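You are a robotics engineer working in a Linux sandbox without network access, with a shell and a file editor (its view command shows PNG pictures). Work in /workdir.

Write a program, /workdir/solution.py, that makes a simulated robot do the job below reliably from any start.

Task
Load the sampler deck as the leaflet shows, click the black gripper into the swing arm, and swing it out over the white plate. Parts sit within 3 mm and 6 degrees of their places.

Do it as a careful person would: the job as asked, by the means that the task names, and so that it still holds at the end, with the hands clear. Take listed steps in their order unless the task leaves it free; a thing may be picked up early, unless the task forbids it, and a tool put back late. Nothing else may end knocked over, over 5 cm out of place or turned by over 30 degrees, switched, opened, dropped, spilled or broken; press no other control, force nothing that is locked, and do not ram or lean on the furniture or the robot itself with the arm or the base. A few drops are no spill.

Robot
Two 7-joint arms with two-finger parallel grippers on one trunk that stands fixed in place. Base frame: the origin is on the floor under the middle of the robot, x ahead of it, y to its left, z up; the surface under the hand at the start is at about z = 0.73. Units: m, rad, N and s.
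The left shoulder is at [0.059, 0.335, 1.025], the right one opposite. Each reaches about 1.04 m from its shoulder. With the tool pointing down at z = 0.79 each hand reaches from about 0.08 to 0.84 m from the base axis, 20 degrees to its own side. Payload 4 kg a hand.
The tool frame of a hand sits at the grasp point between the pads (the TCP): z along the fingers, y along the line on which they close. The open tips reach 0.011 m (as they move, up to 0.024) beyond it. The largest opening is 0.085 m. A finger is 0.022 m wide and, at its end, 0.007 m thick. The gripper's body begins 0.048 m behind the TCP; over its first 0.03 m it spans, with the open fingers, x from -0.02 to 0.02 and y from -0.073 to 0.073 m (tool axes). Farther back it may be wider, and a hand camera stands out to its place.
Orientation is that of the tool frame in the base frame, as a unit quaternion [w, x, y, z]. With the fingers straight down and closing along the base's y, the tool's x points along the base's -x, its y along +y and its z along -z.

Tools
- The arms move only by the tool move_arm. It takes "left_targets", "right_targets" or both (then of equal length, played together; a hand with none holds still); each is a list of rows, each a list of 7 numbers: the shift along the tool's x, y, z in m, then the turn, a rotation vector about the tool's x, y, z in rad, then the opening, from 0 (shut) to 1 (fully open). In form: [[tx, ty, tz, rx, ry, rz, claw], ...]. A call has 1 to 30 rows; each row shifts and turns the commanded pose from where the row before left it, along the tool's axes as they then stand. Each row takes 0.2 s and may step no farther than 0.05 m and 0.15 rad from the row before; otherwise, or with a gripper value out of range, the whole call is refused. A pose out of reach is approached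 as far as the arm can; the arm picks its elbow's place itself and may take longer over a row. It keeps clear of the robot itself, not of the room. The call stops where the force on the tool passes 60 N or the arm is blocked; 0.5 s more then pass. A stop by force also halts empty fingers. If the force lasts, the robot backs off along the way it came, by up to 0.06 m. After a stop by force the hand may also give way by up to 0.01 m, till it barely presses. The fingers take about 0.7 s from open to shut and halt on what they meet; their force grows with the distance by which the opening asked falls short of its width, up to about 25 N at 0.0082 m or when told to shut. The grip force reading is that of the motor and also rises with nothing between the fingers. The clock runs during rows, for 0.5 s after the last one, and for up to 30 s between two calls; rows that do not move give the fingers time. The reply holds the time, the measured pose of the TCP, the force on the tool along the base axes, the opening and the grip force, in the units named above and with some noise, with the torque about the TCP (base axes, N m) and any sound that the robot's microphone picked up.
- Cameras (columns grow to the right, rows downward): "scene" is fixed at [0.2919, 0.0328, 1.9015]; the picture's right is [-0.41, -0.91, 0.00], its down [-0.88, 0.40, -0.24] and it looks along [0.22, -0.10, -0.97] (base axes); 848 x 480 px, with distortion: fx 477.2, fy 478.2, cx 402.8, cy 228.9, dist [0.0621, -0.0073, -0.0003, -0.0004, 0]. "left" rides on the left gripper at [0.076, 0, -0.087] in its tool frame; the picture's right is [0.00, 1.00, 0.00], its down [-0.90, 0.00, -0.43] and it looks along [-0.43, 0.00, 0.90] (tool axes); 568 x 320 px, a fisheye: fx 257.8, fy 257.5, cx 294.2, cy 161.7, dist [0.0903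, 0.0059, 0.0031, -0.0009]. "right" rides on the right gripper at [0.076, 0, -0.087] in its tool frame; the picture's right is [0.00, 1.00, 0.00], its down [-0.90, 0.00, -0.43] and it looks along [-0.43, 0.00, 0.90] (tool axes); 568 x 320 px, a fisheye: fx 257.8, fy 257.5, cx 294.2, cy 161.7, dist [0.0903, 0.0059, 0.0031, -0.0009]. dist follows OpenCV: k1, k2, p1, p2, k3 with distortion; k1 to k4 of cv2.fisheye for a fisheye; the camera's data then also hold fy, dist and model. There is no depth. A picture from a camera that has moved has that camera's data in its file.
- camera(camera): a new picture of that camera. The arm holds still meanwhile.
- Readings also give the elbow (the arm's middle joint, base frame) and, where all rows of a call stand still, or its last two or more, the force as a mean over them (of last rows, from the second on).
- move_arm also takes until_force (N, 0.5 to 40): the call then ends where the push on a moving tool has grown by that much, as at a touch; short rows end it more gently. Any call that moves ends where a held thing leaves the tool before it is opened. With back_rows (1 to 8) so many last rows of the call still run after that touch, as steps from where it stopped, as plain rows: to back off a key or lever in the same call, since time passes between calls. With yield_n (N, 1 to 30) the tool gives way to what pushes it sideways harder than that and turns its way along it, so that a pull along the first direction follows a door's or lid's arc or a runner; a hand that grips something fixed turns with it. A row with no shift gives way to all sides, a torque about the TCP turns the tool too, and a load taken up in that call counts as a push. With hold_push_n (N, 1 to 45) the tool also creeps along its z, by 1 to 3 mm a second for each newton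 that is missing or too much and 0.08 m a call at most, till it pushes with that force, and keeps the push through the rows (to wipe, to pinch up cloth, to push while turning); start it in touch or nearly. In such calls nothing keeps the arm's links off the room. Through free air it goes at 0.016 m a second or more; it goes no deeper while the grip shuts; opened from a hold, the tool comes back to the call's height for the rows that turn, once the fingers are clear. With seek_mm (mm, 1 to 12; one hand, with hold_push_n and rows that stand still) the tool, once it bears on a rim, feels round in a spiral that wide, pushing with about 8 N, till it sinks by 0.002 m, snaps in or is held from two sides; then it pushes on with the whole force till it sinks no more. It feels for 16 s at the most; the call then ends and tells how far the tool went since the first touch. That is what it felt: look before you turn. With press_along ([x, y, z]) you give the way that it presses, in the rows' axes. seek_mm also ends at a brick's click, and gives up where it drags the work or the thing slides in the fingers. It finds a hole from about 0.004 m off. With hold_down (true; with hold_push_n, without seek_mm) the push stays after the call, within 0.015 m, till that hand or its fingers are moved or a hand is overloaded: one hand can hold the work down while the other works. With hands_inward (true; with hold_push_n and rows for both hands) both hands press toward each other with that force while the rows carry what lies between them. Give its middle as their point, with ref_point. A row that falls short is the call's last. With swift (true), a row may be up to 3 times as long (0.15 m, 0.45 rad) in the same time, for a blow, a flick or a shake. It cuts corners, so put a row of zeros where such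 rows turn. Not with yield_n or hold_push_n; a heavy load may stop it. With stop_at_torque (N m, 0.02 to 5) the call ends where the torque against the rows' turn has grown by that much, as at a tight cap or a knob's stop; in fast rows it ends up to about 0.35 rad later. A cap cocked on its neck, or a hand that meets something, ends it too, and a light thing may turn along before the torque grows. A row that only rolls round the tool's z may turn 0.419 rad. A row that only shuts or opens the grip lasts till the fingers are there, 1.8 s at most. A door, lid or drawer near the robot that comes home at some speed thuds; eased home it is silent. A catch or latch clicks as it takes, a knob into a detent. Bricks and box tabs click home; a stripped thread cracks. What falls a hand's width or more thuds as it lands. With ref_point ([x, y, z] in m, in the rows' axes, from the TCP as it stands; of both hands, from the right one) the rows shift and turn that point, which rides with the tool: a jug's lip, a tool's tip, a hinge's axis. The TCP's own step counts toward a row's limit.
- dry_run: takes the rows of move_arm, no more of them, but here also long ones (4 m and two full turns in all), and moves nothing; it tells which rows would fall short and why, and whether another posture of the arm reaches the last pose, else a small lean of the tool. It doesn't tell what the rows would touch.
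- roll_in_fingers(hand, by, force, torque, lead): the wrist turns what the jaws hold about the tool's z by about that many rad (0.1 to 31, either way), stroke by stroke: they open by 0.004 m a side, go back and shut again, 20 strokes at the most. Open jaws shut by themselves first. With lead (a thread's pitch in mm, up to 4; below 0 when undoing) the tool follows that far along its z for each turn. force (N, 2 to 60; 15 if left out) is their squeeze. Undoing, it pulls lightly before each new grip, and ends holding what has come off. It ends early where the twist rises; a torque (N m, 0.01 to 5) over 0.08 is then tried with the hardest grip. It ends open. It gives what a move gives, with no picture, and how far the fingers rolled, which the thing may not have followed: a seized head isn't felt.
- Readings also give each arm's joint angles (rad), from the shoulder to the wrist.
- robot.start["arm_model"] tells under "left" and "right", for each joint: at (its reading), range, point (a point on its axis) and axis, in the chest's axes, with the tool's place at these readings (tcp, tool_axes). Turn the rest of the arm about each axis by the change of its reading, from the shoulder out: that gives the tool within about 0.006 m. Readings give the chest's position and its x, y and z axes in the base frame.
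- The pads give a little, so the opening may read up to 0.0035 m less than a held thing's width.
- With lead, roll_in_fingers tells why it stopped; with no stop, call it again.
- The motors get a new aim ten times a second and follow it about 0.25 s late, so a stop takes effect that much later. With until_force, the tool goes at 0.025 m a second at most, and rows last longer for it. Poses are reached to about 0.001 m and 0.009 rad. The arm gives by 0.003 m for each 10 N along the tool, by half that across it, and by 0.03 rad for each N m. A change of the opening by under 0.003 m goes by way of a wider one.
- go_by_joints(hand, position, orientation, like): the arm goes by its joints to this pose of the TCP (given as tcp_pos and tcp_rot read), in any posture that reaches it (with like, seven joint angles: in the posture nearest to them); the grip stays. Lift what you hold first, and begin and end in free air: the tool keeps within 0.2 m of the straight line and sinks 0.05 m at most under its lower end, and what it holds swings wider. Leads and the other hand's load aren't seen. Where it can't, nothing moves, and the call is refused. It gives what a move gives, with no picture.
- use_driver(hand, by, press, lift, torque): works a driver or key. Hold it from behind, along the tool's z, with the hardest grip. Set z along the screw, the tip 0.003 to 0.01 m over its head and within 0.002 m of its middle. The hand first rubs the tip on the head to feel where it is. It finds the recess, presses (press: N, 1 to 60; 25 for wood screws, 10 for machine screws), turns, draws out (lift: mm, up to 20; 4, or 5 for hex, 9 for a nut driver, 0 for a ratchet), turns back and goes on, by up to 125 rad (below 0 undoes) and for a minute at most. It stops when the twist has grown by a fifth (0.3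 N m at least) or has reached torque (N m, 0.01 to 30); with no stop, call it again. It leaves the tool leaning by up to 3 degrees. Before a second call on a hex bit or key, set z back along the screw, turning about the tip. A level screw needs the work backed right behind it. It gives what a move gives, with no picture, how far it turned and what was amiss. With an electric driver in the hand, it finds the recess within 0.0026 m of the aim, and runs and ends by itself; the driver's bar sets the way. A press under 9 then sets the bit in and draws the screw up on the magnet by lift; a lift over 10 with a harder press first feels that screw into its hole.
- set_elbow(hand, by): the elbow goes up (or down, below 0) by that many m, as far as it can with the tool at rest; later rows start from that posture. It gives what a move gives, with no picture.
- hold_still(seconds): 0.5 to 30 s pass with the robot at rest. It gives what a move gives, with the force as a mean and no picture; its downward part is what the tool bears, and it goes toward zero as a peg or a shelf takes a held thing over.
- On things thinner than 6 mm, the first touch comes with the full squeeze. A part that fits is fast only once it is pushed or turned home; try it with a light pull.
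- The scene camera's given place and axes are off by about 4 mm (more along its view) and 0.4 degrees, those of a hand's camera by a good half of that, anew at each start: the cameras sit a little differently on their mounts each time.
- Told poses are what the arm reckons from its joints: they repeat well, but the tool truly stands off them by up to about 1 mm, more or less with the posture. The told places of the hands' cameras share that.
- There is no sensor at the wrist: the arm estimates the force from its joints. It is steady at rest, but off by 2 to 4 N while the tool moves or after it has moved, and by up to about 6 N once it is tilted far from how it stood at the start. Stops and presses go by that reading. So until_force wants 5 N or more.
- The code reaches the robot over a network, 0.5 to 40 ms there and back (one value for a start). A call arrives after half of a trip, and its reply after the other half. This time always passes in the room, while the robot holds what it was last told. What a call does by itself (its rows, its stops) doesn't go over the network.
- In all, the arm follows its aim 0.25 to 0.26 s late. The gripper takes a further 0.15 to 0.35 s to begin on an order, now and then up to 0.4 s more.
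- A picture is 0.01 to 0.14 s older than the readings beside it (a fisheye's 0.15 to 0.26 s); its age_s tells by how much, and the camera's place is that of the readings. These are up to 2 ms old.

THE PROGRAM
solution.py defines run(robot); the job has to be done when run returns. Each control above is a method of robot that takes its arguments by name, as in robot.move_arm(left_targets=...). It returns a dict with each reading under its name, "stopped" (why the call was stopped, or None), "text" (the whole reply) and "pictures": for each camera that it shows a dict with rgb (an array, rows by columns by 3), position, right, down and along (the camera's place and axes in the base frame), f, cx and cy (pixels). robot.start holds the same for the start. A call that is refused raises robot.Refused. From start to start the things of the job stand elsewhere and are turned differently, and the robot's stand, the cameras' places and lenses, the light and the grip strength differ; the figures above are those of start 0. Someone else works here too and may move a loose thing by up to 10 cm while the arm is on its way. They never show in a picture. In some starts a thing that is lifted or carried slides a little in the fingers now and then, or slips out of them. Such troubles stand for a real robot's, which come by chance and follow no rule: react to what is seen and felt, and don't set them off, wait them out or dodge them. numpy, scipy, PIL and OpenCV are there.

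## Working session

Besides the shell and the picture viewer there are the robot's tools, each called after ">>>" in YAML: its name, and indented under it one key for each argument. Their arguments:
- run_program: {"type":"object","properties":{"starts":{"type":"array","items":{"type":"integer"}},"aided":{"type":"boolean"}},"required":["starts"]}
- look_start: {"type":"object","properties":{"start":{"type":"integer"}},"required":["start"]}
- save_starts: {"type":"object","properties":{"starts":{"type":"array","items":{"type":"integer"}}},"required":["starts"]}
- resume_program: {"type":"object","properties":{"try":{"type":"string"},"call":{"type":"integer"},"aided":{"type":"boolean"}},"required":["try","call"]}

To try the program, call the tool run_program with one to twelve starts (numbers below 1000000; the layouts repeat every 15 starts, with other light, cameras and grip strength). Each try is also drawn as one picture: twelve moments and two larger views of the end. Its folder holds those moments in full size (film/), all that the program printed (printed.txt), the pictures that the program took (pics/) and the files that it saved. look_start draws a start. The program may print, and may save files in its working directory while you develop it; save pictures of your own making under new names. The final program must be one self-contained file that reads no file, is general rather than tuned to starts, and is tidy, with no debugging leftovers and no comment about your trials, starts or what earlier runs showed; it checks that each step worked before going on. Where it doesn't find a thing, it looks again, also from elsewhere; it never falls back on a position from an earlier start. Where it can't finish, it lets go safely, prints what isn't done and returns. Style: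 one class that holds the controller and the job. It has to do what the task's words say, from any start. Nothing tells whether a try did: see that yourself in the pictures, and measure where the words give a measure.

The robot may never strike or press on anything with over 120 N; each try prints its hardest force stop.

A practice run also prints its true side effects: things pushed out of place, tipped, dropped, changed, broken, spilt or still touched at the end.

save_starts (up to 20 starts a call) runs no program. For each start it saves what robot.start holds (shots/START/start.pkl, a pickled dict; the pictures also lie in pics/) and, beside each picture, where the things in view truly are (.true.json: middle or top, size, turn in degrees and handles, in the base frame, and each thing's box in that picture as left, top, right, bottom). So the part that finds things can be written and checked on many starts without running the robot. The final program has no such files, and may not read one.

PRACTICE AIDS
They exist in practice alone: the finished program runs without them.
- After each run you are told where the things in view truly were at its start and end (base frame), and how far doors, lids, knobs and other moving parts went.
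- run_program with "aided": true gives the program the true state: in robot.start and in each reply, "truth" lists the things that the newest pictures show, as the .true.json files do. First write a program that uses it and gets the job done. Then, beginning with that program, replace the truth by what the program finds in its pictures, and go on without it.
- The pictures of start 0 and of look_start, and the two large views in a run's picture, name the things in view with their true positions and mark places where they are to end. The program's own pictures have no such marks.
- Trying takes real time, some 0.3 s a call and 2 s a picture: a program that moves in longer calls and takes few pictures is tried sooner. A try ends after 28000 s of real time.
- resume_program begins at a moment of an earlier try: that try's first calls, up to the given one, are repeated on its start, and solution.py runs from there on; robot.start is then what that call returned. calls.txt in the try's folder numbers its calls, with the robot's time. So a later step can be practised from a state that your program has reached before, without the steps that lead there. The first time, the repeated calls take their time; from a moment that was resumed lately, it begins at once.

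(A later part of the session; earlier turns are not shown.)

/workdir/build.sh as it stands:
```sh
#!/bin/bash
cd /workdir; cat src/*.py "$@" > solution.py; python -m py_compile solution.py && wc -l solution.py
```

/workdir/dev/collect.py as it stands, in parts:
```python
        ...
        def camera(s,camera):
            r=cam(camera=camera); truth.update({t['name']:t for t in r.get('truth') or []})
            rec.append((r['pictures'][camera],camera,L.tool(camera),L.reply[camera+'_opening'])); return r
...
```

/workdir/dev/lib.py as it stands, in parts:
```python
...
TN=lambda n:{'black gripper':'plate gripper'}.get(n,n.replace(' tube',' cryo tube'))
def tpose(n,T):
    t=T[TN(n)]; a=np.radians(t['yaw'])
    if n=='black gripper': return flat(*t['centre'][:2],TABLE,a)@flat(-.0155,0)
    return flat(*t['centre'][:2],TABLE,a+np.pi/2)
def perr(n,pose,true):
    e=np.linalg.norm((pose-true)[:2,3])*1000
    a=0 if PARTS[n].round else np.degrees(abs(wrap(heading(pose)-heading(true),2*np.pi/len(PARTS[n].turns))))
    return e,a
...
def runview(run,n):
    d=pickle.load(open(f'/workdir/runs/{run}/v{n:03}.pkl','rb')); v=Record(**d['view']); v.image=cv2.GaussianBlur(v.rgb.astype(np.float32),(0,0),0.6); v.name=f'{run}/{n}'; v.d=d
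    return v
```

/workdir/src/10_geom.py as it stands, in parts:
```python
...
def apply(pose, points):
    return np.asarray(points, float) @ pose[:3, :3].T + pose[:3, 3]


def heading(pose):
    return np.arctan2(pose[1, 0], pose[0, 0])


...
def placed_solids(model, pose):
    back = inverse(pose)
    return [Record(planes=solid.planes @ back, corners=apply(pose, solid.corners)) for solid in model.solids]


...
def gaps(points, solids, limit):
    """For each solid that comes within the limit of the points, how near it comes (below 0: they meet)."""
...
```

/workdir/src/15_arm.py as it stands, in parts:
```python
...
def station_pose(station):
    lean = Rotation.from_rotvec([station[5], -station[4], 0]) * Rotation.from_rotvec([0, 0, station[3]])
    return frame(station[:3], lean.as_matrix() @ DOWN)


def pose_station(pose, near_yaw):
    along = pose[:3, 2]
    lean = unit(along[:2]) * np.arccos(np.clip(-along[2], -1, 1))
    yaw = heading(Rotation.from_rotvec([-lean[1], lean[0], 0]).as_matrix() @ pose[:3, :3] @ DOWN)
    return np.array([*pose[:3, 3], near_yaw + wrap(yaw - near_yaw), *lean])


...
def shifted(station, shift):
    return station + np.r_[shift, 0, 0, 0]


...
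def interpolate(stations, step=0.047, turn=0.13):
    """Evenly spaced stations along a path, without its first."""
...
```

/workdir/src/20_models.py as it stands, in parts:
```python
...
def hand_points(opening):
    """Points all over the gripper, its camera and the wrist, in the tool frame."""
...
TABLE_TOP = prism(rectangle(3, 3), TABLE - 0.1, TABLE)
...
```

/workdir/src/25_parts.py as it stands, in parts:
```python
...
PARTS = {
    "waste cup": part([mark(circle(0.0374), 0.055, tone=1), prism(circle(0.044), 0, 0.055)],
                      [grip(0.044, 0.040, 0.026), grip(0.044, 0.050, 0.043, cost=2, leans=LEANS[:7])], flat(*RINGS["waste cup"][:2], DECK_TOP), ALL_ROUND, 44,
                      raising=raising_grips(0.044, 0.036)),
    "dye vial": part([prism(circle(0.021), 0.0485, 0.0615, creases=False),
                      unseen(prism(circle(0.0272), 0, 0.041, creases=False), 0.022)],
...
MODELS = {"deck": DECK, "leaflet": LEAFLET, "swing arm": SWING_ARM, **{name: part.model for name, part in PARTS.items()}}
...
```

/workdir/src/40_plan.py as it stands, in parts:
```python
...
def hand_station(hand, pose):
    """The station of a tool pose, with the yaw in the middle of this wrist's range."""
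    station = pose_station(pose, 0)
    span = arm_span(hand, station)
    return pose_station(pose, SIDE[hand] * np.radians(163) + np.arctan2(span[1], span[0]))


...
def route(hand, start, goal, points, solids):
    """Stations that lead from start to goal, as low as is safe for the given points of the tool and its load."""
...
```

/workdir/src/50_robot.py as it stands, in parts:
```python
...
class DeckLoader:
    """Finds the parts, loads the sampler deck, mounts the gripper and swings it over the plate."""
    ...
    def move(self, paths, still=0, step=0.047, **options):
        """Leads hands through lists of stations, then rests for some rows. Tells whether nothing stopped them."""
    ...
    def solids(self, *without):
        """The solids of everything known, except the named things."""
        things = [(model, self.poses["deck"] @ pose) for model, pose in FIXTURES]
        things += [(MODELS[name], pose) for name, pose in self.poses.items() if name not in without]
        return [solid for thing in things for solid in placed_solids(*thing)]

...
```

```bash
cd /workdir
cp solution.py dev/sol_018.py; tail -12 runs/018_start40/log.txt | cut -c1-170; echo; sed -n 1,16p runs/018_start46/log.txt | cut -c1-150; tail -5 runs/018_start46/log.txt | cut -c1-170; cat dev/lib.py dev/pv.py dev/zv.py
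```

```text
[223 397s] inspect plate cov v71 [-0.9, 0.1, 0.3] [-2.0, 0.2, 0.0] agr 0.67 m 0.67 n363 TRUE-est [1, 0, 0] tilt 0
[223 397s] ===== black gripper right w 0.034 turn 90 lean 10 cost 3.3 [50.0, 50.0]
[225 401s] take  v72 [0.0, -1.0, 0.0] [0.0, 0.0, 0.1] agr 0.83 m 0.83 n157 TRUE-est [1, 1, 0] tilt 0
[228 408s] grip F[2.0, 0.5, 2.3] op0.0341 g33.1
[229 408s] held  v73 [-0.5, 0.6, 0.1] [-0.1, -0.1, -0.1] agr 0.77 m 0.77 n135 TRUE-est [1, 0, 0] tilt 0
[232 415s] held  v74 [0.1, -0.0, 0.1] [-0.1, 0.0, 0.1] agr 0.72 m 0.72 n135 TRUE-est [0, 0, 0] tilt 0
[232 415s] align [-1.3, -0.1, -0.9, -3.3, 1.3, 5.6] reg [0.8, 0.2, 1.3] [-0.1, 0.0, 0.0]
[235 421s] seat [0.4, -0.2, 3.3, -2.7, 0.7, -4.2] F[-0.7, -2.4, 3.6] op0.0341 g33.8
[236 421s]     HEARD snap
[236 421s]     move_arm ['heard: snap']
[236 422s] grip F[-2.6, -3.0, 10.4] op0.0341 g33.7
[239 428s] inspect black gri v75 [0.1, -0.9, 1.9] [0.3, -0.2, -0.2] agr 0.78 m 0.78 n159 TRUE-est [0, 1, -1] tilt 0

[25 30s] note waste cup found 0.83
[25 30s] note blue trough found 0.59
[25 30s] note orange trough found 0.65
[25 30s] note tip rack found 0.67
[25 30s] note assay plate found 0.78
[25 30s] note black gripper found 0.65
[25 30s] note tube block found 0.67
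[25 30s] note purple tube found 0.65
[25 30s] note green tube found 0.71
[25 30s] note yellow tube found 0.63
[25 30s] note red tube found 0.69
[25 30s] note dye vial found 0.66
[25 30s] note plate cover found 0.37
[25 30s] ===== waste cup right w 0.044 turn 0 lean 20 cost 1.0 [60.0, 60.0]
[28 57s] take  v17 [-0.3, -0.1, 0.0] [0.0, 0.0, 0.0] agr 0.90 m 0.89 n48 TRUE-est [1, 1, 0] tilt 0
[31 63s] grip F[-0.5, -0.3, 0.9] op0.0432 g40.2
[178 342s] held  v58 [0.2, 0.5, 0.4] [-0.0, -0.2, 0.0] agr 0.63 m 0.63 n343 TRUE-est [0, -1, 0] tilt 0
[181 347s] held  v59 [0.2, -0.0, -0.1] [-0.0, -0.0, 0.0] agr 0.60 m 0.60 n343 TRUE-est [0, -1, 0] tilt 0
[181 347s] align [-0.3, 0.4, -1.0, 2.1, 9.3, 6.0] reg [1.4, -0.4, 1.3] [-0.0, 0.4, -0.2]
[183 351s] seat [0.4, -0.2, 1.2, 3.9, -3.3, 0.5] F[-0.8, -0.2, 6.0] op0.054 g40.5
[186 356s] inspect assay pla v60 [-0.4, 0.1, 1.2] [-0.1, -0.1, 0.2] agr 0.93 m 0.93 n342 TRUE-est [0, 0, -2] tilt 0
import sys,pickle,glob,json,os,time
exec(''.join(open(f).read() for f in sorted(glob.glob('/workdir/src/*.py'))))
np.set_printoptions(precision=4,suppress=True,linewidth=160)
def tool_of(r,h):
    q=r[h+'_tcp_rot']; return frame(r[h+'_tcp_pos'],Rotation.from_quat([*q[1:],q[0]]).as_matrix())
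def loadv(f):
    d=pickle.load(open(f,'rb')); r=d['r']; p=d['pic']
    n=os.path.basename(f); h=d.get('hand') or ('left' if n[0] in 'th' else 'right')
    tool=make_view(p).told@inverse(frame([.0758,0,-.0865],[-0.3485,-0.3485,1.5428]))
    v=make_view(p,h,tool,d.get('opening',OPEN)); v.truth={t['name']:t for t in d.get('truth') or []}; v.name=os.path.basename(f)[:-4]
    return v
def save(f,im): cv2.imwrite(f,np.ascontiguousarray(im[:,:,::-1]))
def overlay(v,items,sc=4,box=None,reach=2,size=None,mask=False):
    ms=[m for m in (match_edges(v,s,T,reach) for s,T in items) if m]
    uv=np.concatenate([m.target-m.offset[:,None]*m.across for m in ms]) if ms else np.array([[284,160.]])
    if size:
        c=(uv.min(0)+uv.max(0))/2; sc=min(size/(np.ptp(uv,axis=0).max()+16),10); o=c-size/sc/2; wh=(size,size)
    else: o=np.zeros(2); wh=(int(v.rgb.shape[1]*sc),int(v.rgb.shape[0]*sc))
    rgb=v.rgb.copy()
    if mask: rgb[~v.clear,0]=200
    im=cv2.warpAffine(rgb,np.float32([[sc,0,-o[0]*sc],[0,sc,-o[1]*sc]]),wh,flags=cv2.INTER_CUBIC)
    for m in ms:
        p=m.target-m.offset[:,None]*m.across
        for a,w,of in zip(p,m.weight,m.offset):
            cv2.circle(im,tuple(((a-o)*sc*16).astype(int)),18,(0,255,0) if w>.3 and abs(of)<.8 else (255,0,255),-1,cv2.LINE_AA,4)
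    cv2.putText(im,getattr(v,'name',''),(3,14),0,.5,(255,255,0),1)
    return im
def tile(ims,cols):
    ims=list(ims)
    while len(ims)%cols: ims.append(ims[0]*0)
    return np.vstack([np.hstack(ims[i:i+cols]) for i in range(0,len(ims),cols)])
def rectify(v,T,w,h,res):
    u=(np.arange(int(round(w/res)))+.5)*res-w/2; t=h/2-(np.arange(int(round(h/res)))+.5)*res
    P=apply(T,np.stack([*np.meshgrid(u,t),np.zeros((len(t),len(u)))],-1)); uv=project(v,P).astype(np.float32)
    return cv2.remap(v.rgb,uv[...,0],uv[...,1],cv2.INTER_CUBIC)
def grid(im,res,step=0.01):
    im=im.copy(); h,w=im.shape[:2]; ov=im.copy()
    for i in range(-80,81):
        c=(255,0,255) if i%5==0 else (0,255,255)
        x=int(round(w/2+i*step/res-.5)); y=int(round(h/2+i*step/res-.5))
        cv2.line(ov,(x,0),(x,h),c,1); cv2.line(ov,(0,y),(w,y),c,1)
    return cv2.addWeighted(im,0.7,ov,0.3,0)
MOUNTS=pickle.load(open('/workdir/dev/mounts.pkl','rb'))
def cal(f,s):
    v=loadv(f); m=MOUNTS[s][1][v.hand]; v.pose=v.told@frame(m[:3],m[3:]); return v
def loadset(s):
    d=pickle.load(open(f'/workdir/set/{s}.pkl','rb')); V=[]
    for i,(p,h,tool,op) in enumerate(d['rec']):
        v=make_view(p,h,tool,op); v.pose=v.told@d['mount'][h]; v.name=f'{s}/{i}'; V.append(v)
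    return Record(views=V,truth=d['truth'],deck=d['deck'],mount=d['mount'],s=s)
def mosaic(V,T,w,h,res):
    u=(np.arange(int(round(w/res)))+.5)*res-w/2; t=h/2-(np.arange(int(round(h/res)))+.5)*res
    P=apply(T,np.stack([*np.meshgrid(u,t),np.zeros((len(t),len(u)))],-1)); best=np.zeros(P.shape[:2]); im=np.zeros(P.shape,np.uint8)
    for v in V:
        uv=project(v,P); q=unit(v.pose[:3,3]-P)[...,2]*in_sight(v,uv); m=q>best; best[m]=q[m]; im[m]=lookup(v.rgb,uv)[m]
    return im
TN=lambda n:{'black gripper':'plate gripper'}.get(n,n.replace(' tube',' cryo tube'))
def tpose(n,T):
    t=T[TN(n)]; a=np.radians(t['yaw'])
    if n=='black gripper': return flat(*t['centre'][:2],TABLE,a)@flat(-.0155,0)
    return flat(*t['centre'][:2],TABLE,a+np.pi/2)
def perr(n,pose,true):
    e=np.linalg.norm((pose-true)[:2,3])*1000
    a=0 if PARTS[n].round else np.degrees(abs(wrap(heading(pose)-heading(true),2*np.pi/len(PARTS[n].turns))))
    return e,a
def balance(d):
    g=apply(d.deck,[(x,y,0) for x in np.arange(-.3,.13,.02) for y in np.arange(-.42,.45,.02) if abs(x)>.12 or abs(y)>.19])
    for h in SIDE:
        w=white_balance([v for v in d.views[:16] if v.hand==h],g)
        for v in d.views:
            if v.hand==h: v.white=w
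    return d
def runview(run,n):
    d=pickle.load(open(f'/workdir/runs/{run}/v{n:03}.pkl','rb')); v=Record(**d['view']); v.image=cv2.GaussianBlur(v.rgb.astype(np.float32),(0,0),0.6); v.name=f'{run}/{n}'; v.d=d
    return v
import sys; exec(open('/workdir/dev/lib.py').read())
run=sys.argv[1]; ims=[]
for n in sys.argv[2:]:
    v=runview(run,int(n)); im=v.rgb.copy(); cv2.putText(im,n,(3,14),0,.5,(255,255,0),1); ims.append(im)
save('/workdir/v/a.png',tile(ims,min(len(ims),2 if len(ims)<=4 else 3)))
import sys; exec(open('/workdir/dev/lib.py').read())
run=sys.argv[1]; x0,y0,w,h=map(int,sys.argv[2].split(',')); ims=[]
for n in sys.argv[3:]:
    v=runview(run,int(n)); k=400/h; im=cv2.resize(v.rgb[y0:y0+h,x0:x0+w],None,fx=k,fy=k,interpolation=cv2.INTER_CUBIC); cv2.putText(im,n,(3,14),0,.5,(255,255,0),1); ims.append(im)
save('/workdir/v/a.png',tile(ims,min(len(ims),max(1,int(1500/(w*400/h))))))
```

View /workdir/runs/018_start48/film.png

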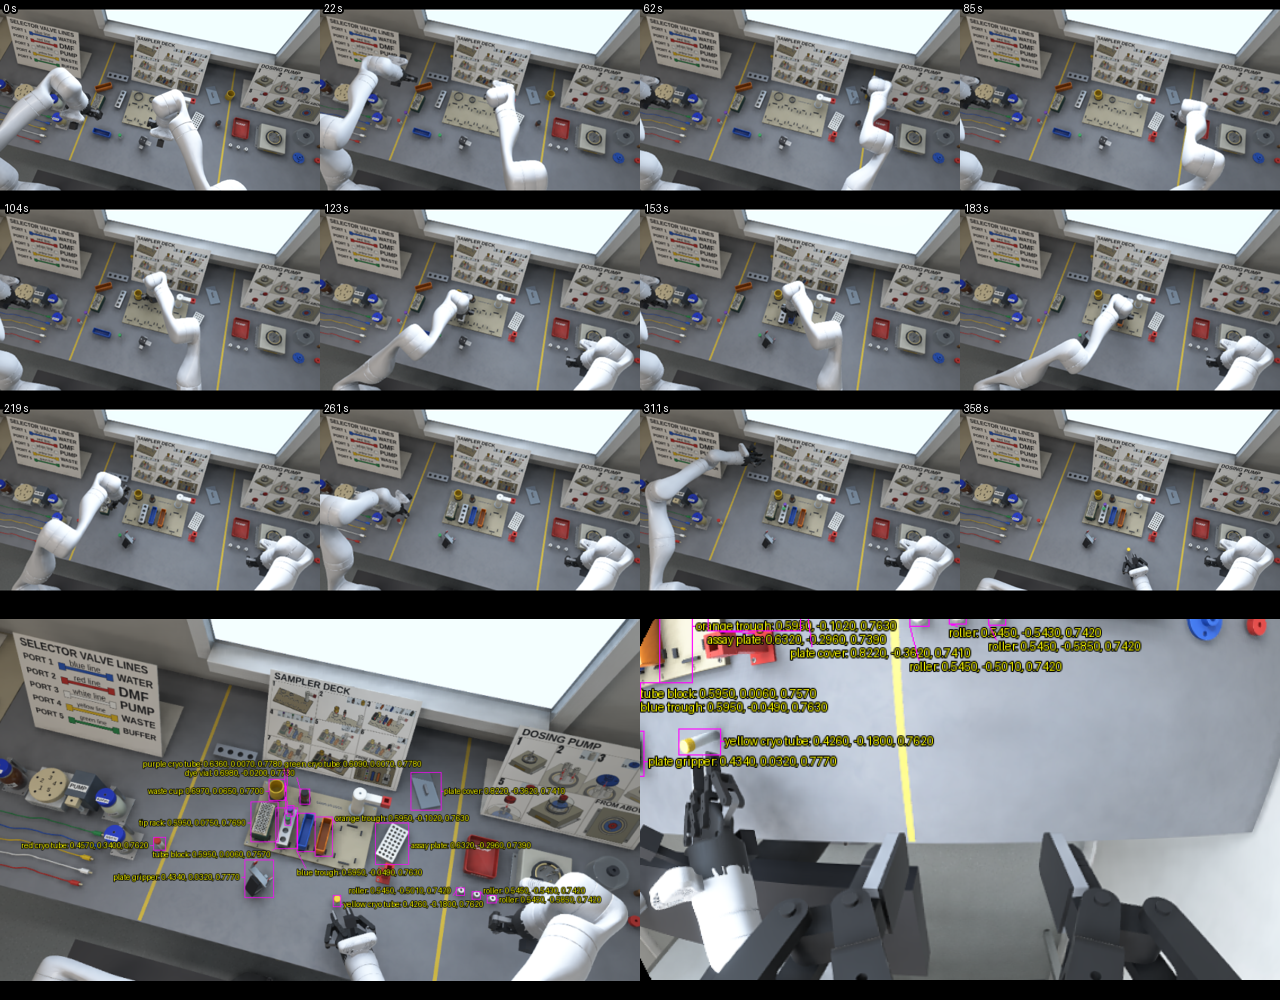

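```bash
cd /workdir && cat > dev/ps.py <<'E'
"""poses vs truth at a view: ps.py RUN n"""
import sys; exec(open('/workdir/dev/lib.py').read())
v=runview(sys.argv[1],int(sys.argv[2]))
for n,p in v.d['poses'].items():
    s=f'{n:14} {np.round(p[:3,3],3)} yaw {np.degrees(heading(p)):.0f}'
    if n in PARTS and TN(n) in v.d['truth']:
        e,a=perr(n,p,tpose(n,v.d['truth'])); s+=f'  err {e:.1f} {a:.0f}'
    print(s)
E
sed -n 1,13p runs/018_start48/log.txt | cut -c10-60 | tr '\n' ';'; echo; python dev/ps.py 018_start48 17; grep -n "^\[7[0-9] " runs/018_start48/log.txt | cut -c1-150; grep -E "^7[0-4] " runs/018_start48/joints.txt | cut -c1-250; python dev/ps.py 018_start46 17 | grep -E "deck|leaf|cover|swing"; python dev/ps.py 018_start40 75 | grep -E "deck|leaf|gripper|swing"
```

```text
note waste cup found 0.81;note blue trough found 0.71;note orange trough found 0.70;note tip rack found 0.71;note assay plate found 0.80;note black gripper found 0.54;note tube block found 0.76;note purple tube found 0.72;note green tube found 0.64;note yellow tube found 0.78;note red tube found 0.67;note dye vial found 0.64;note plate cover found 0.58;
deck           [ 0.625 -0.06   0.73 ] yaw 0
leaflet        [ 0.798 -0.065  0.73 ] yaw 0
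swing arm      [ 0.705 -0.175  0.73 ] yaw -90
waste cup      [ 0.837 -0.457  0.73 ] yaw 0  err 0.8 0
blue trough    [0.429 0.201 0.73 ] yaw 88  err 0.4 0
orange trough  [0.699 0.284 0.73 ] yaw 122  err 0.4 0
tip rack       [0.593 0.284 0.73 ] yaw 175  err 0.7 0
assay plate    [ 0.633 -0.297  0.73 ] yaw 165  err 1.3 1
black gripper  [ 0.431 -0.038  0.73 ] yaw -101  err 0.7 0
tube block     [0.651 0.162 0.73 ] yaw 175  err 0.8 0
purple tube    [0.51  0.319 0.73 ] yaw 0  err 0.5 0
green tube     [0.435 0.094 0.73 ] yaw 0  err 0.2 0
yellow tube    [0.929 0.174 0.73 ] yaw 0  err 1.1 0
red tube       [0.458 0.339 0.73 ] yaw 0  err 0.8 0
dye vial       [ 0.644 -0.416  0.73 ] yaw 0  err 0.6 0
plate cover    [ 0.823 -0.363  0.73 ] yaw 26  err 1.3 0
38:[71 133s] inspect tube bloc v29 [-0.3, 0.4, 0.1] [-0.2, 0.0, 0.0] agr 0.85 m 0.85 n142 TRUE-est [0, 0, 0] tilt 0
39:[71 133s] ===== blue trough right w 0.028 turn 0 lean 0 cost 1.9 [44.0, 37.0]
40:[73 137s]     HEARD thud
41:[73 137s]     move_arm ['heard: thud']
42:[74 142s] take  v30 [1.3, -0.5, 0.0] [0.0, 0.0, -0.2] agr 0.78 m 0.76 n150 TRUE-est [-2, 1, -1] tilt 0
43:[77 148s] grip F[3.0, 2.1, 1.0] op0.0281 g38.7
44:[78 148s] held  v31 [1.1, 0.5, -1.7] [0.0, 0.4, 0.2] agr 0.70 m 0.68 n104 TRUE-est [0, -1, 1] tilt 0
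70 move_arm [0.5802, 0.006, 0.843] [0.895, 0.845, 0.552, 1.36, -0.407, 0.894, -0.3] [0.2629, 0.0869, 1.3021] [0.4097, -0.5598, 1.0002] [-0.744, 0.312, -0.213, 1.646, 0.073, 1.185, 0.518] [0.151, -0.421, 1.4259]
72 move_arm [0.4104, 0.5587, 1.0008] [-0.037, 0.346, 0.747, 1.672, -0.251, 1.213, 0.845] [0.206, 0.342, 1.419] [0.4096, -0.5597, 1.0002] [-0.744, 0.312, -0.213, 1.646, 0.072, 1.185, 0.518] [0.15, -0.4211, 1.426]
73 move_arm [0.4103, 0.5587, 1.0008] [-0.037, 0.346, 0.747, 1.672, -0.251, 1.213, 0.845] [0.206, 0.342, 1.419] [0.4341, 0.2006, 0.8407] [0.75, 1.063, -0.571, 0.897, 0.508, 1.295, 0.332] [0.332, -0.085, 1.2319]
deck           [ 0.576 -0.011  0.73 ] yaw -0
leaflet        [ 0.752 -0.022  0.73 ] yaw 0
swing arm      [ 0.655 -0.126  0.73 ] yaw -90
plate cover    [ 0.852 -0.444  0.73 ] yaw 0  err 433.0 52
deck           [ 0.675 -0.16   0.73 ] yaw -0
leaflet        [ 0.847 -0.166  0.73 ] yaw 0
swing arm      [ 0.755 -0.275  0.73 ] yaw -90
black gripper  [ 0.755 -0.385  0.779] yaw 90  err 0.7 0
```

```bash
cd /workdir && ls runs/018_start48 | grep -v "^v[0-9]" ; sed -n 72,76p runs/018_start48/calls.txt | cut -c1-400; python - <<'E'
exec(open('/workdir/dev/lib.py').read())
for n in (29,30,31,32,33,34):
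    v=runview('018_start48',n); t=v.d['fresh'].get('plate gripper'); print(n, t and {k:t[k] for k in t if k!='box'})
v=runview('018_start48',29)
class R: pass
d=DeckLoader.__new__(DeckLoader); d.poses=v.d['poses']
w=runview('018_start48',30)
goal=hand_station('right',w.tool); start=np.array([0.41,-0.56,1.0,-np.pi,0,0])
print(goal)
p=route('right',start,goal,hand_points(0.085)[::2],d.solids()+[TABLE_TOP]); print(np.array(p))
G=placed_solids(MODELS['black gripper'],d.poses['black gripper'])
for s in interpolate([start,*p]): print(s[:4], '%.3f'%gaps(apply(station_pose(s),hand_points(0.044)),G,0.1).min())
E
```

```text
calls.txt
film
film.png
joints.txt
log.txt
pics
printed.txt
solution.py
72 136.9 s move_arm
73 141.6 s move_arm
74 141.7 s camera
75 142.6 s move_arm
76 145.5 s move_arm
29 {'name': 'plate gripper', 'centre': [0.428, -0.053, 0.782], 'size': [0.064, 0.07, 0.104], 'yaw': -101.0, 'tilt': 0, 'foot_top_z': [0.73, 0.834]}
30 {'name': 'plate gripper', 'centre': [0.432, 0.036, 0.777], 'size': [0.064, 0.07, 0.104], 'yaw': -30.0, 'tilt': 152, 'foot_top_z': [0.716, 0.838]}
31 {'name': 'plate gripper', 'centre': [0.432, 0.036, 0.777], 'size': [0.064, 0.07, 0.104], 'yaw': -30.0, 'tilt': 152, 'foot_top_z': [0.716, 0.838]}
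32 {'name': 'plate gripper', 'centre': [0.432, 0.035, 0.777], 'size': [0.064, 0.07, 0.104], 'yaw': -32.0, 'tilt': 152, 'foot_top_z': [0.716, 0.838]}
33 {'name': 'plate gripper', 'centre': [0.432, 0.035, 0.777], 'size': [0.064, 0.07, 0.104], 'yaw': -32.0, 'tilt': 152, 'foot_top_z': [0.716, 0.838]}
34 {'name': 'plate gripper', 'centre': [0.432, 0.035, 0.777], 'size': [0.064, 0.07, 0.104], 'yaw': -32.0, 'tilt': 152, 'foot_top_z': [0.716, 0.838]}
[ 0.4341  0.2006  0.8407 -1.6076 -0.0042  0.0015]
[[ 0.41   -0.56    1.     -3.1416  0.      0.    ]
 [ 0.4341  0.2006  0.8407 -1.6076 -0.0042  0.0015]
 [ 0.4341  0.2006  0.8407 -1.6076 -0.0042  0.0015]]
[ 0.4114 -0.5153  0.9906 -3.0514] 0.100
[ 0.4128 -0.4705  0.9813 -2.9611] 0.100
[ 0.4143 -0.4258  0.9719 -2.8709] 0.100
[ 0.4157 -0.381   0.9625 -2.7806] 0.100
[ 0.4171 -0.3363  0.9531 -2.6904] 0.100
[ 0.4185 -0.2916  0.9438 -2.6002] 0.100
[ 0.4199 -0.2468  0.9344 -2.5099] 0.100
[ 0.4213 -0.2021  0.925  -2.4197] 0.088
[ 0.4228 -0.1573  0.9157 -2.3295] 0.075
[ 0.4242 -0.1126  0.9063 -2.2392] 0.050
[ 0.4256 -0.0678  0.8969 -2.149 ] 0.041
[ 0.427  -0.0231  0.8876 -2.0588] 0.031
[ 0.4284  0.0216  0.8782 -1.9685] 0.024
[ 0.4298  0.0664  0.8688 -1.8783] 0.063
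[ 0.4313  0.1111  0.8594 -1.788 ] 0.100
[ 0.4327  0.1559  0.8501 -1.6978] 0.100
[ 0.4341  0.2006  0.8407 -1.6076] 0.100
```

```bash
cd /workdir && cat > dev/exp.py <<'E'

def run(robot):
    d=DeckLoader(robot); d.opening['right']=0.044
    d.station['right'][3]=-np.pi
    def tr():
        r=robot.camera(camera='scene'); print([(t['centre'],t['yaw'],t['tilt']) for t in r['truth'] if t['name']=='plate gripper'])
    tr()
    d.move({'right':[np.array([0.4341,0.2006,0.8407+UP,-1.6076,0,0])]},4); print(d.heard, d.reply['time_s'])
    tr()
UP=0.05
E
./build.sh dev/exp.py
```

```text
1491 solution.py
```

>>> resume_program:
  try: "018_start48"
  call: 72
  aided: true

```text
start 48: the program ran to its end; ended at 142 s after 3 calls; force stops 0; side effects: none; picture: runs/019_start48/film.png
truly, at the start (base frame, m): tip rack middle [0.593, 0.283, 0.757], turned 85.0 degrees; tube block middle [0.65, 0.162, 0.745], turned 85.0 degrees; blue trough middle [0.429, 0.201, 0.751], turned 178.0 degrees; orange trough middle [0.699, 0.284, 0.751], turned -148.0 degrees; assay plate middle [0.632, -0.296, 0.739], turned -106.0 degrees; plate cover middle [0.822, -0.362, 0.741], turned -64.0 degrees; dye vial middle [0.645, -0.416, 0.761], turned -13.0 degrees; waste cup middle [0.836, -0.457, 0.757], turned 95.0 degrees; red cryo tube middle [0.457, 0.34, 0.762], turned 52.0 degrees; yellow cryo tube middle [0.93, 0.173, 0.762], turned -180.0 degrees; green cryo tube middle [0.435, 0.094, 0.762], turned 50.0 degrees; purple cryo tube middle [0.51, 0.319, 0.762], turned 100.0 degrees; plate gripper middle [0.428, -0.053, 0.782], turned -101.0 degrees; swing arm middle [0.705, -0.2, 0.849], turned to 0.0 degrees (shut 0.0, open 90.0)
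truly, at the end (base frame, m): tip rack middle [0.593, 0.283, 0.757], turned 85.0 degrees; tube block middle [0.595, 0.006, 0.757], turned 90.0 degrees; blue trough middle [0.429, 0.201, 0.751], turned 178.0 degrees; orange trough middle [0.699, 0.284, 0.751], turned -148.0 degrees; assay plate middle [0.632, -0.296, 0.739], turned -106.0 degrees; plate cover middle [0.822, -0.362, 0.741], turned -64.0 degrees; dye vial middle [0.698, -0.02, 0.773], turned 32.0 degrees; waste cup middle [0.697, 0.065, 0.77], turned 138.0 degrees; red cryo tube middle [0.457, 0.34, 0.762], turned 52.0 degrees; yellow cryo tube middle [0.93, 0.173, 0.762], turned -180.0 degrees; green cryo tube middle [0.435, 0.094, 0.762], turned 50.0 degrees; purple cryo tube middle [0.51, 0.319, 0.762], turned 100.0 degrees; plate gripper middle [0.428, -0.053, 0.782], turned -101.0 degrees; blue fitting middle [0.411, 0.518, 0.736], turned 0.0 degrees; yellow fitting middle [0.374, 0.53, 0.736], turned 0.0 degrees; green fitting middle [0.448, 0.53, 0.736], turned 0.0 degrees
truly, parts that move: swing arm turns from 0 (shut) to 90 (open) degrees: 0 at the start, 0 to 0 on the way, 0 at the end
[([0.428, -0.053, 0.782], -101.0, 0)]
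 141.7
[([0.428, -0.053, 0.782], -101.0, 0)]
```

```bash
cd /workdir && cat > dev/exp.py <<'E'

def run(robot):
    d=DeckLoader(robot); d.opening['right']=0.044
    d.station['right'][3]=-np.pi
    home=d.station['right'].copy()
    def tr():
        r=robot.camera(camera='scene'); return [(t['centre'],t['yaw'],t['tilt']) for t in r['truth'] if t['name']=='plate gripper']
    for up,step in ((0,0.015),(0.03,0.047),(0.02,0.047),(0.012,0.047),(0.006,0.047),(0,0.047)):
        g=np.array([0.4341,0.2006,0.8407+up,-1.6076,0,0])
        d.move({'right':[g]},4,step); h=d.heard
        d.move({'right':[shifted(g,(0,0,0.12)),home]},4)
        t=tr(); print(up,step,h,t)
        if t and t[0][2]>3: break
E
./build.sh dev/exp.py
```

```text
1494 solution.py
```

>>> resume_program:
  try: "018_start48"
  call: 72
  aided: true

```text
start 48: the program ran to its end; ended at 155 s after 4 calls; force stops 0; side effects: none; picture: runs/020_start48/film.png
truly, at the start (base frame, m): tip rack middle [0.593, 0.283, 0.757], turned 85.0 degrees; tube block middle [0.65, 0.162, 0.745], turned 85.0 degrees; blue trough middle [0.429, 0.201, 0.751], turned 178.0 degrees; orange trough middle [0.699, 0.284, 0.751], turned -148.0 degrees; assay plate middle [0.632, -0.296, 0.739], turned -106.0 degrees; plate cover middle [0.822, -0.362, 0.741], turned -64.0 degrees; dye vial middle [0.645, -0.416, 0.761], turned -13.0 degrees; waste cup middle [0.836, -0.457, 0.757], turned 95.0 degrees; red cryo tube middle [0.457, 0.34, 0.762], turned 52.0 degrees; yellow cryo tube middle [0.93, 0.173, 0.762], turned -180.0 degrees; green cryo tube middle [0.435, 0.094, 0.762], turned 50.0 degrees; purple cryo tube middle [0.51, 0.319, 0.762], turned 100.0 degrees; plate gripper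 middle [0.428, -0.053, 0.782], turned -101.0 degrees; swing arm middle [0.705, -0.2, 0.849], turned to 0.0 degrees (shut 0.0, open 90.0)
truly, at the end (base frame, m): tip rack middle [0.593, 0.283, 0.757], turned 85.0 degrees; tube block middle [0.595, 0.006, 0.757], turned 90.0 degrees; blue trough middle [0.429, 0.201, 0.751], turned 178.0 degrees; orange trough middle [0.699, 0.284, 0.751], turned -148.0 degrees; assay plate middle [0.632, -0.296, 0.739], turned -106.0 degrees; plate cover middle [0.822, -0.362, 0.741], turned -64.0 degrees; dye vial middle [0.698, -0.02, 0.773], turned 32.0 degrees; waste cup middle [0.697, 0.065, 0.77], turned 138.0 degrees; red cryo tube middle [0.457, 0.34, 0.762], turned 52.0 degrees; yellow cryo tube middle [0.93, 0.173, 0.762], turned -180.0 degrees; green cryo tube middle [0.435, 0.094, 0.762], turned 50.0 degrees; purple cryo tube middle [0.51, 0.319, 0.762], turned 100.0 degrees; plate gripper middle [0.432, 0.036, 0.777], turned -30.0 degrees; blue fitting middle [0.411, 0.518, 0.736], turned 0.0 degrees; yellow fitting middle [0.374, 0.53, 0.736], turned 0.0 degrees; green fitting middle [0.448, 0.53, 0.736], turned 0.0 degrees
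truly, parts that move: swing arm turns from 0 (shut) to 90 (open) degrees: 0 at the start, 0 to 0 on the way, 0 at the end
0 0.015 thud [([0.432, 0.036, 0.777], -30.0, 152)]
```

```bash
cd /workdir
awk '/===== yellow/,0' runs/018_start48/log.txt | cut -c1-150 | head -22; echo; awk '/===== black/,0' runs/018_start47/log.txt | cut -c1-150 | head -16; echo; grep -h -B3 -A2 "HEARD snap" runs/01[5-8]*/log.txt | grep -E "seat|grip" | cut -c1-110
```

```text
[162 303s] ===== yellow tube left w 0.018 turn 0 lean 54 cost 6.0 [34.0, 34.0]
[164 311s] take  v55 [-1.1, 0.8, 0.0] [0.0, 0.0, 0.0] agr 0.78 m 0.77 n76 TRUE-est [2, -2, -1] tilt 0
[167 317s] grip F[0.3, -1.4, 1.1] op0.0179 g39.0
[168 317s] held  v56 [0.6, 0.6, 1.4] [0.1, 0.2, 0.1] agr 0.79 m 0.78 n41 TRUE-est [1, -1, 2] tilt 1
[171 326s] held  v57 [0.0, 0.1, -0.0] [-0.0, -0.0, -0.0] agr 0.34 m 0.30 n34 TRUE-est [19, -1, -12] tilt 0
[171 326s] align [-0.0, 0.6, -12.7, 10.4, 11.2, 1.6] reg [-0.1, -1.2, 1.3] [0.3, -0.1, -0.1]
[174 330s] seat [0.5, -0.2, 37.8, -7.5, -3.6, -13.4] F[0.2, 0.1, 1.0] op0.0161 g39.1
[176 332s] held  v58 [-0.0, -0.0, -0.0] [0.0, 0.0, 0.0] agr 0.20 m 0.16 n35 TRUE-est [28, 0, -20] tilt 4
[176 332s] note yellow tube SETBACK it is not seen in the fingers
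[180 342s] held  v59 [-4.9, -0.0, 1.9] [0.0, 7.7, 0.0] agr 0.34 m 0.24 n34 TRUE-est [28, -1, -25] tilt 3
[184 353s]     move_arm ['left hand out of reach, approached as far as the arm can: row 3 (row 3: the arm would meet the other arm; short by 0.012 m a
[185 354s]     move_arm ['left hand out of reach, approached as far as the arm can: row 1 (row 1: the arm would meet the other arm; short by 0.033 m a
[186 356s]     move_arm ['left hand out of reach, approached as far as the arm can: row 1 (row 1: the arm would meet the other arm; short by 0.025 m a

[206 397s] ===== black gripper right w 0.034 turn 0 lean 0 cost 0.8 [50.0, 50.0]
[208 402s] take  v68 [0.7, 0.1, 0.0] [0.0, 0.0, 0.1] agr 0.65 m 0.65 n173 TRUE-est [0, 0, 0] tilt 0
[211 408s] grip F[-1.4, -1.9, -0.7] op0.0339 g21.6
[212 408s] held  v69 [0.1, 0.1, 1.2] [0.2, -0.0, -0.1] agr 0.57 m 0.57 n135 TRUE-est [0, -1, 0] tilt 0
[215 416s] held  v70 [-0.3, 0.2, -0.1] [-0.0, -0.1, 0.0] agr 0.68 m 0.68 n135 TRUE-est [0, 0, 0] tilt 0
[215 416s] align [1.2, -1.5, 1.2, -0.5, 3.1, -6.7] reg [-0.5, 0.7, 0.3] [-0.2, 0.1, -0.2]
[218 422s] seat [-0.8, -0.3, 5.4, -2.3, 6.8, 2.5] F[-3.8, -2.6, 7.3] op0.0339 g21.5
[219 424s] grip F[-6.7, -2.4, 15.7] op0.0339 g21.9
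[220 426s] grip F[-6.9, -0.4, 17.6] op0.0339 g21.8
[221 427s] grip F[-7.4, -1.0, 17.6] op0.0339 g21.9
[225 432s] held  v71 [2.4, 0.1, 0.1] [0.0, -14.8, 0.0] agr 0.36 m 0.36 n123 TRUE-est [3, 0, -8] tilt 14
[225 432s] align [1.8, 3.5, 0.4, 0.8, 3.8, -256.2] reg [-0.6, 0.3, 0.3] [-0.1, 0.1, -0.2]
[227 435s] held  v72 [-0.2, -0.0, -0.1] [0.1, -0.0, 0.0] agr 0.34 m 0.34 n122 TRUE-est [3, 0, -8] tilt 0
[227 435s] align [-0.7, -2.2, 0.0, -2.8, 2.7, -5.8] reg [-0.4, 0.2, -0.1] [-0.0, 0.1, -0.0]
[230 440s] seat [0.0, 0.4, 4.0, -4.3, 0.6, 7.4] F[-4.8, -0.9, 5.0] op0.0339 g21.6
[231 442s] grip F[-4.2, 0.5, 5.2] op0.0339 g21.4

[262 475s] seat [-0.2, 0.5, 0.9, -2.8, 0.8, 3.7] F[0.0, 3.9, 5.8] op0.034 g20.7
[263 477s] grip F[-3.1, 3.9, 13.0] op0.034 g20.7
[264 478s] grip F[-3.0, 4.1, 16.5] op0.034 g20.7
[265 480s] grip F[-4.3, 3.0, 16.5] op0.034 g20.5
[228 418s] seat [0.3, 0.3, 1.3, 4.8, 3.2, 7.9] F[-1.7, 0.9, 2.4] op0.0339 g36.9
[229 420s] grip F[-3.8, 1.0, 11.1] op0.0339 g36.7
[218 402s] seat [0.0, -0.0, 1.7, 1.3, 0.1, -0.5] F[0.1, -0.6, 2.9] op0.034 g35.6
[219 404s] grip F[-3.0, -1.1, 12.0] op0.034 g35.7
[238 410s] seat [-0.3, 0.2, 2.0, -1.9, 1.3, 0.6] F[0.5, -1.1, 2.5] op0.0339 g34.6
[239 412s] grip F[-3.7, -1.9, 11.2] op0.0339 g34.4
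[363 612s] seat [-0.8, 0.1, 5.7, -1.9, 3.7, 1.6] F[1.0, -3.2, -4.5] op0.034 g40.9
[216 388s] seat [0.5, -1.1, 1.7, -0.7, -3.0, 2.1] F[-1.0, -2.5, 4.7] op0.0341 g31.0
[221 406s] seat [-0.0, -0.2, 2.3, -2.7, 4.1, 7.3] F[-2.2, 0.8, 4.7] op0.034 g29.5
[222 408s] grip F[-5.0, -0.4, 14.3] op0.034 g28.9
[245 423s] seat [0.5, 1.3, 2.2, -7.5, -1.0, 3.3] F[2.2, 2.2, 5.2] op0.034 g24.0
[246 424s] grip F[0.0, 2.2, 13.4] op0.034 g23.8
[250 420s] seat [0.3, -0.1, 1.8, 5.4, -2.3, 2.7] F[-2.3, 1.4, 4.6] op0.034 g30.7
[221 402s] seat [0.4, -0.3, 2.3, 3.0, -0.4, -2.1] F[-1.8, 0.8, 4.7] op0.034 g25.9
[235 421s] seat [0.4, -0.2, 3.3, -2.7, 0.7, -4.2] F[-0.7, -2.4, 3.6] op0.0341 g33.8
[236 422s] grip F[-2.6, -3.0, 10.4] op0.0341 g33.7
```

```bash
cd /workdir && python dev/pv.py 018_start48 53 54 55 56 57 58
```

```text
(no output)
```

View /workdir/v/a.png

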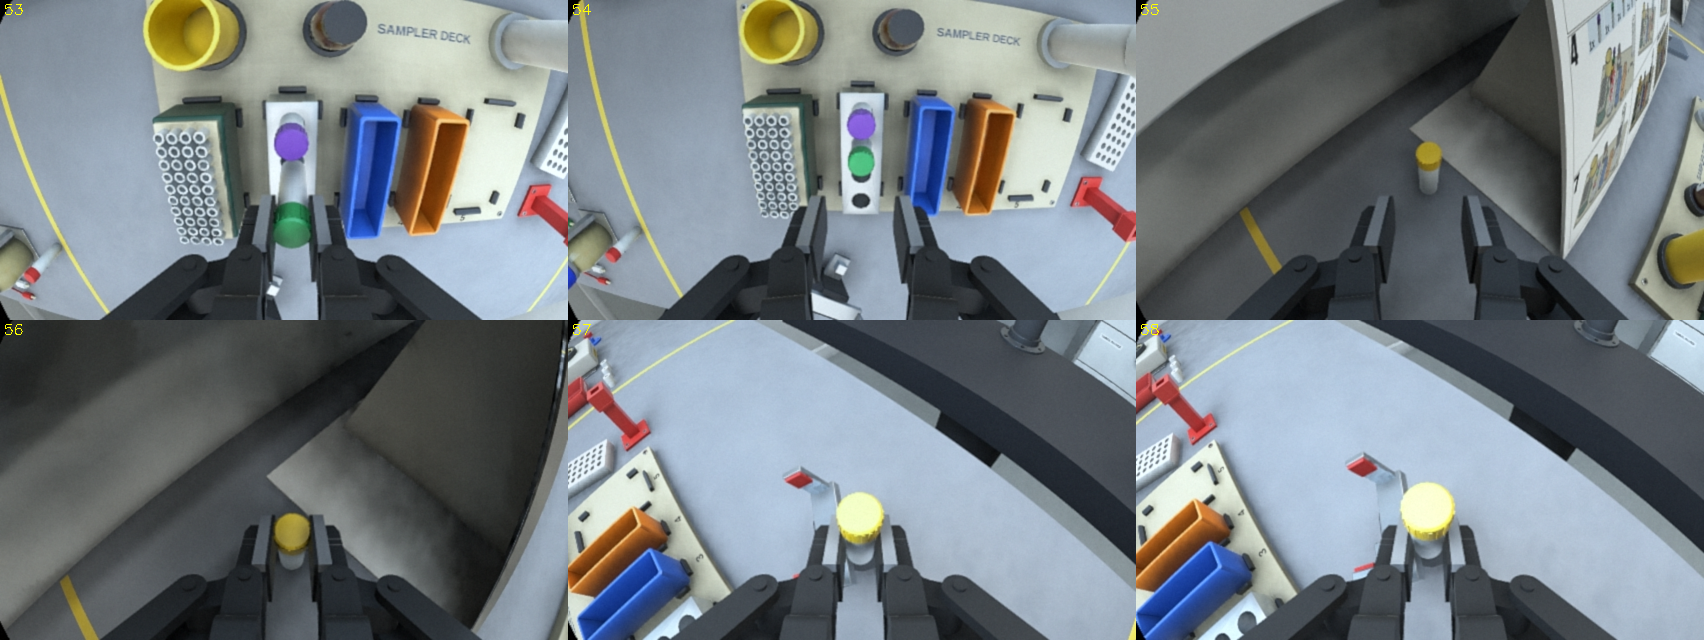

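```bash
cd /workdir && grep -E "^1(6[7-9]|7[0-9]|8[0-6]) " runs/018_start48/joints.txt | cut -d']' -f1-3 | cut -c1-150; python - <<'E'
exec(open('/workdir/dev/lib.py').read())
for n in (56,57,58,59):
    v=runview('018_start48',n); t=v.d['fresh'].get('yellow cryo tube'); print(n, t['centre'],t['tilt'], pose_station(v.tool,0))
E
```

```text
167 move_arm [0.9182, 0.1842, 0.7985] [-0.23, 1.388, -0.63, 0.752, -0.346, 0.52, 1.319] [0.4608, 0.431, 1.1049
169 move_arm [0.9185, 0.1846, 0.8177] [-0.229, 1.354, -0.62, 0.757, -0.344, 0.536, 1.293] [0.4579, 0.4302, 1.118
170 move_arm [0.4356, 0.0695, 0.8479] [-0.269, 1.171, -0.834, 1.403, -0.086, 1.251, 2.063] [0.43, 0.439, 1.1931
172 move_arm [0.4364, 0.0698, 0.8356] [-0.271, 1.19, -0.827, 1.408, -0.079, 1.227, 2.075] [0.433, 0.4411, 1.1849
173 move_arm [0.4362, 0.0698, 0.8352] [-0.276, 1.192, -0.833, 1.412, -0.075, 1.222, 2.08] [0.4331, 0.443, 1.185
174 move_arm [0.4361, 0.0699, 0.835] [-0.276, 1.192, -0.833, 1.414, -0.075, 1.222, 2.08] [0.4331, 0.443, 1.185
175 move_arm [0.4363, 0.07, 0.835] [-0.276, 1.192, -0.833, 1.414, -0.075, 1.222, 2.079] [0.4328, 0.443, 1.1839
177 move_arm [0.4361, 0.0698, 0.8605] [-0.283, 1.148, -0.852, 1.414, -0.093, 1.251, 2.054] [0.425, 0.444, 1.2021
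178 move_arm [0.4133, -0.1872, 0.9026] [1.562, 1.124, 0.543, 0.939, 0.438, 1.393, -1.904] [0.069, -0.0511, 1.204
179 move_arm [0.4129, -0.1869, 0.8353] [1.562, 1.22, 0.532, 0.956, 0.421, 1.316, -1.979] [0.0699, -0.066, 1.1661
181 move_arm [0.4123, -0.1877, 0.7631] [1.555, 1.342, 0.524, 0.923, 0.398, 1.262, -2.047] [0.0731, -0.0799, 1.1169
182 move_arm [0.4121, -0.1874, 0.763] [1.559, 1.344, 0.527, 0.925, 0.4, 1.262, -2.053] [0.0708, -0.0809, 1.1168
183 move_arm [0.4121, -0.1875, 0.7631] [1.555, 1.339, 0.522, 0.927, 0.396, 1.258, -2.047] [0.0729, -0.0799, 1.119
184 move_arm [0.3838, -0.2036, 0.7863] [1.588, 1.319, 0.517, 0.873, 0.386, 1.347, -2.035] [0.059, -0.078, 1.126
185 move_arm [0.3838, -0.2035, 0.7921] [1.59, 1.311, 0.518, 0.878, 0.387, 1.349, -2.03] [0.0588, -0.0769, 1.13
186 move_arm [0.3839, -0.2035, 0.792] [1.59, 1.311, 0.518, 0.878, 0.387, 1.349, -2.03] [0.0591, -0.078, 1.1299
56 [0.93, 0.173, 0.763] 1 [ 0.9182  0.1842  0.7985  2.3581  0.669  -0.6651]
57 [0.425, 0.058, 0.835] 0 [ 0.4356  0.0695  0.8479  0.7761 -0.6774 -0.6721]
58 [0.426, 0.06, 0.835] 4 [ 0.4363  0.07    0.835   0.7811 -0.6688 -0.6844]
59 [0.425, -0.18, 0.835] 3 [ 0.4129 -0.1869  0.8353 -2.6217  0.8136  0.4721]
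```

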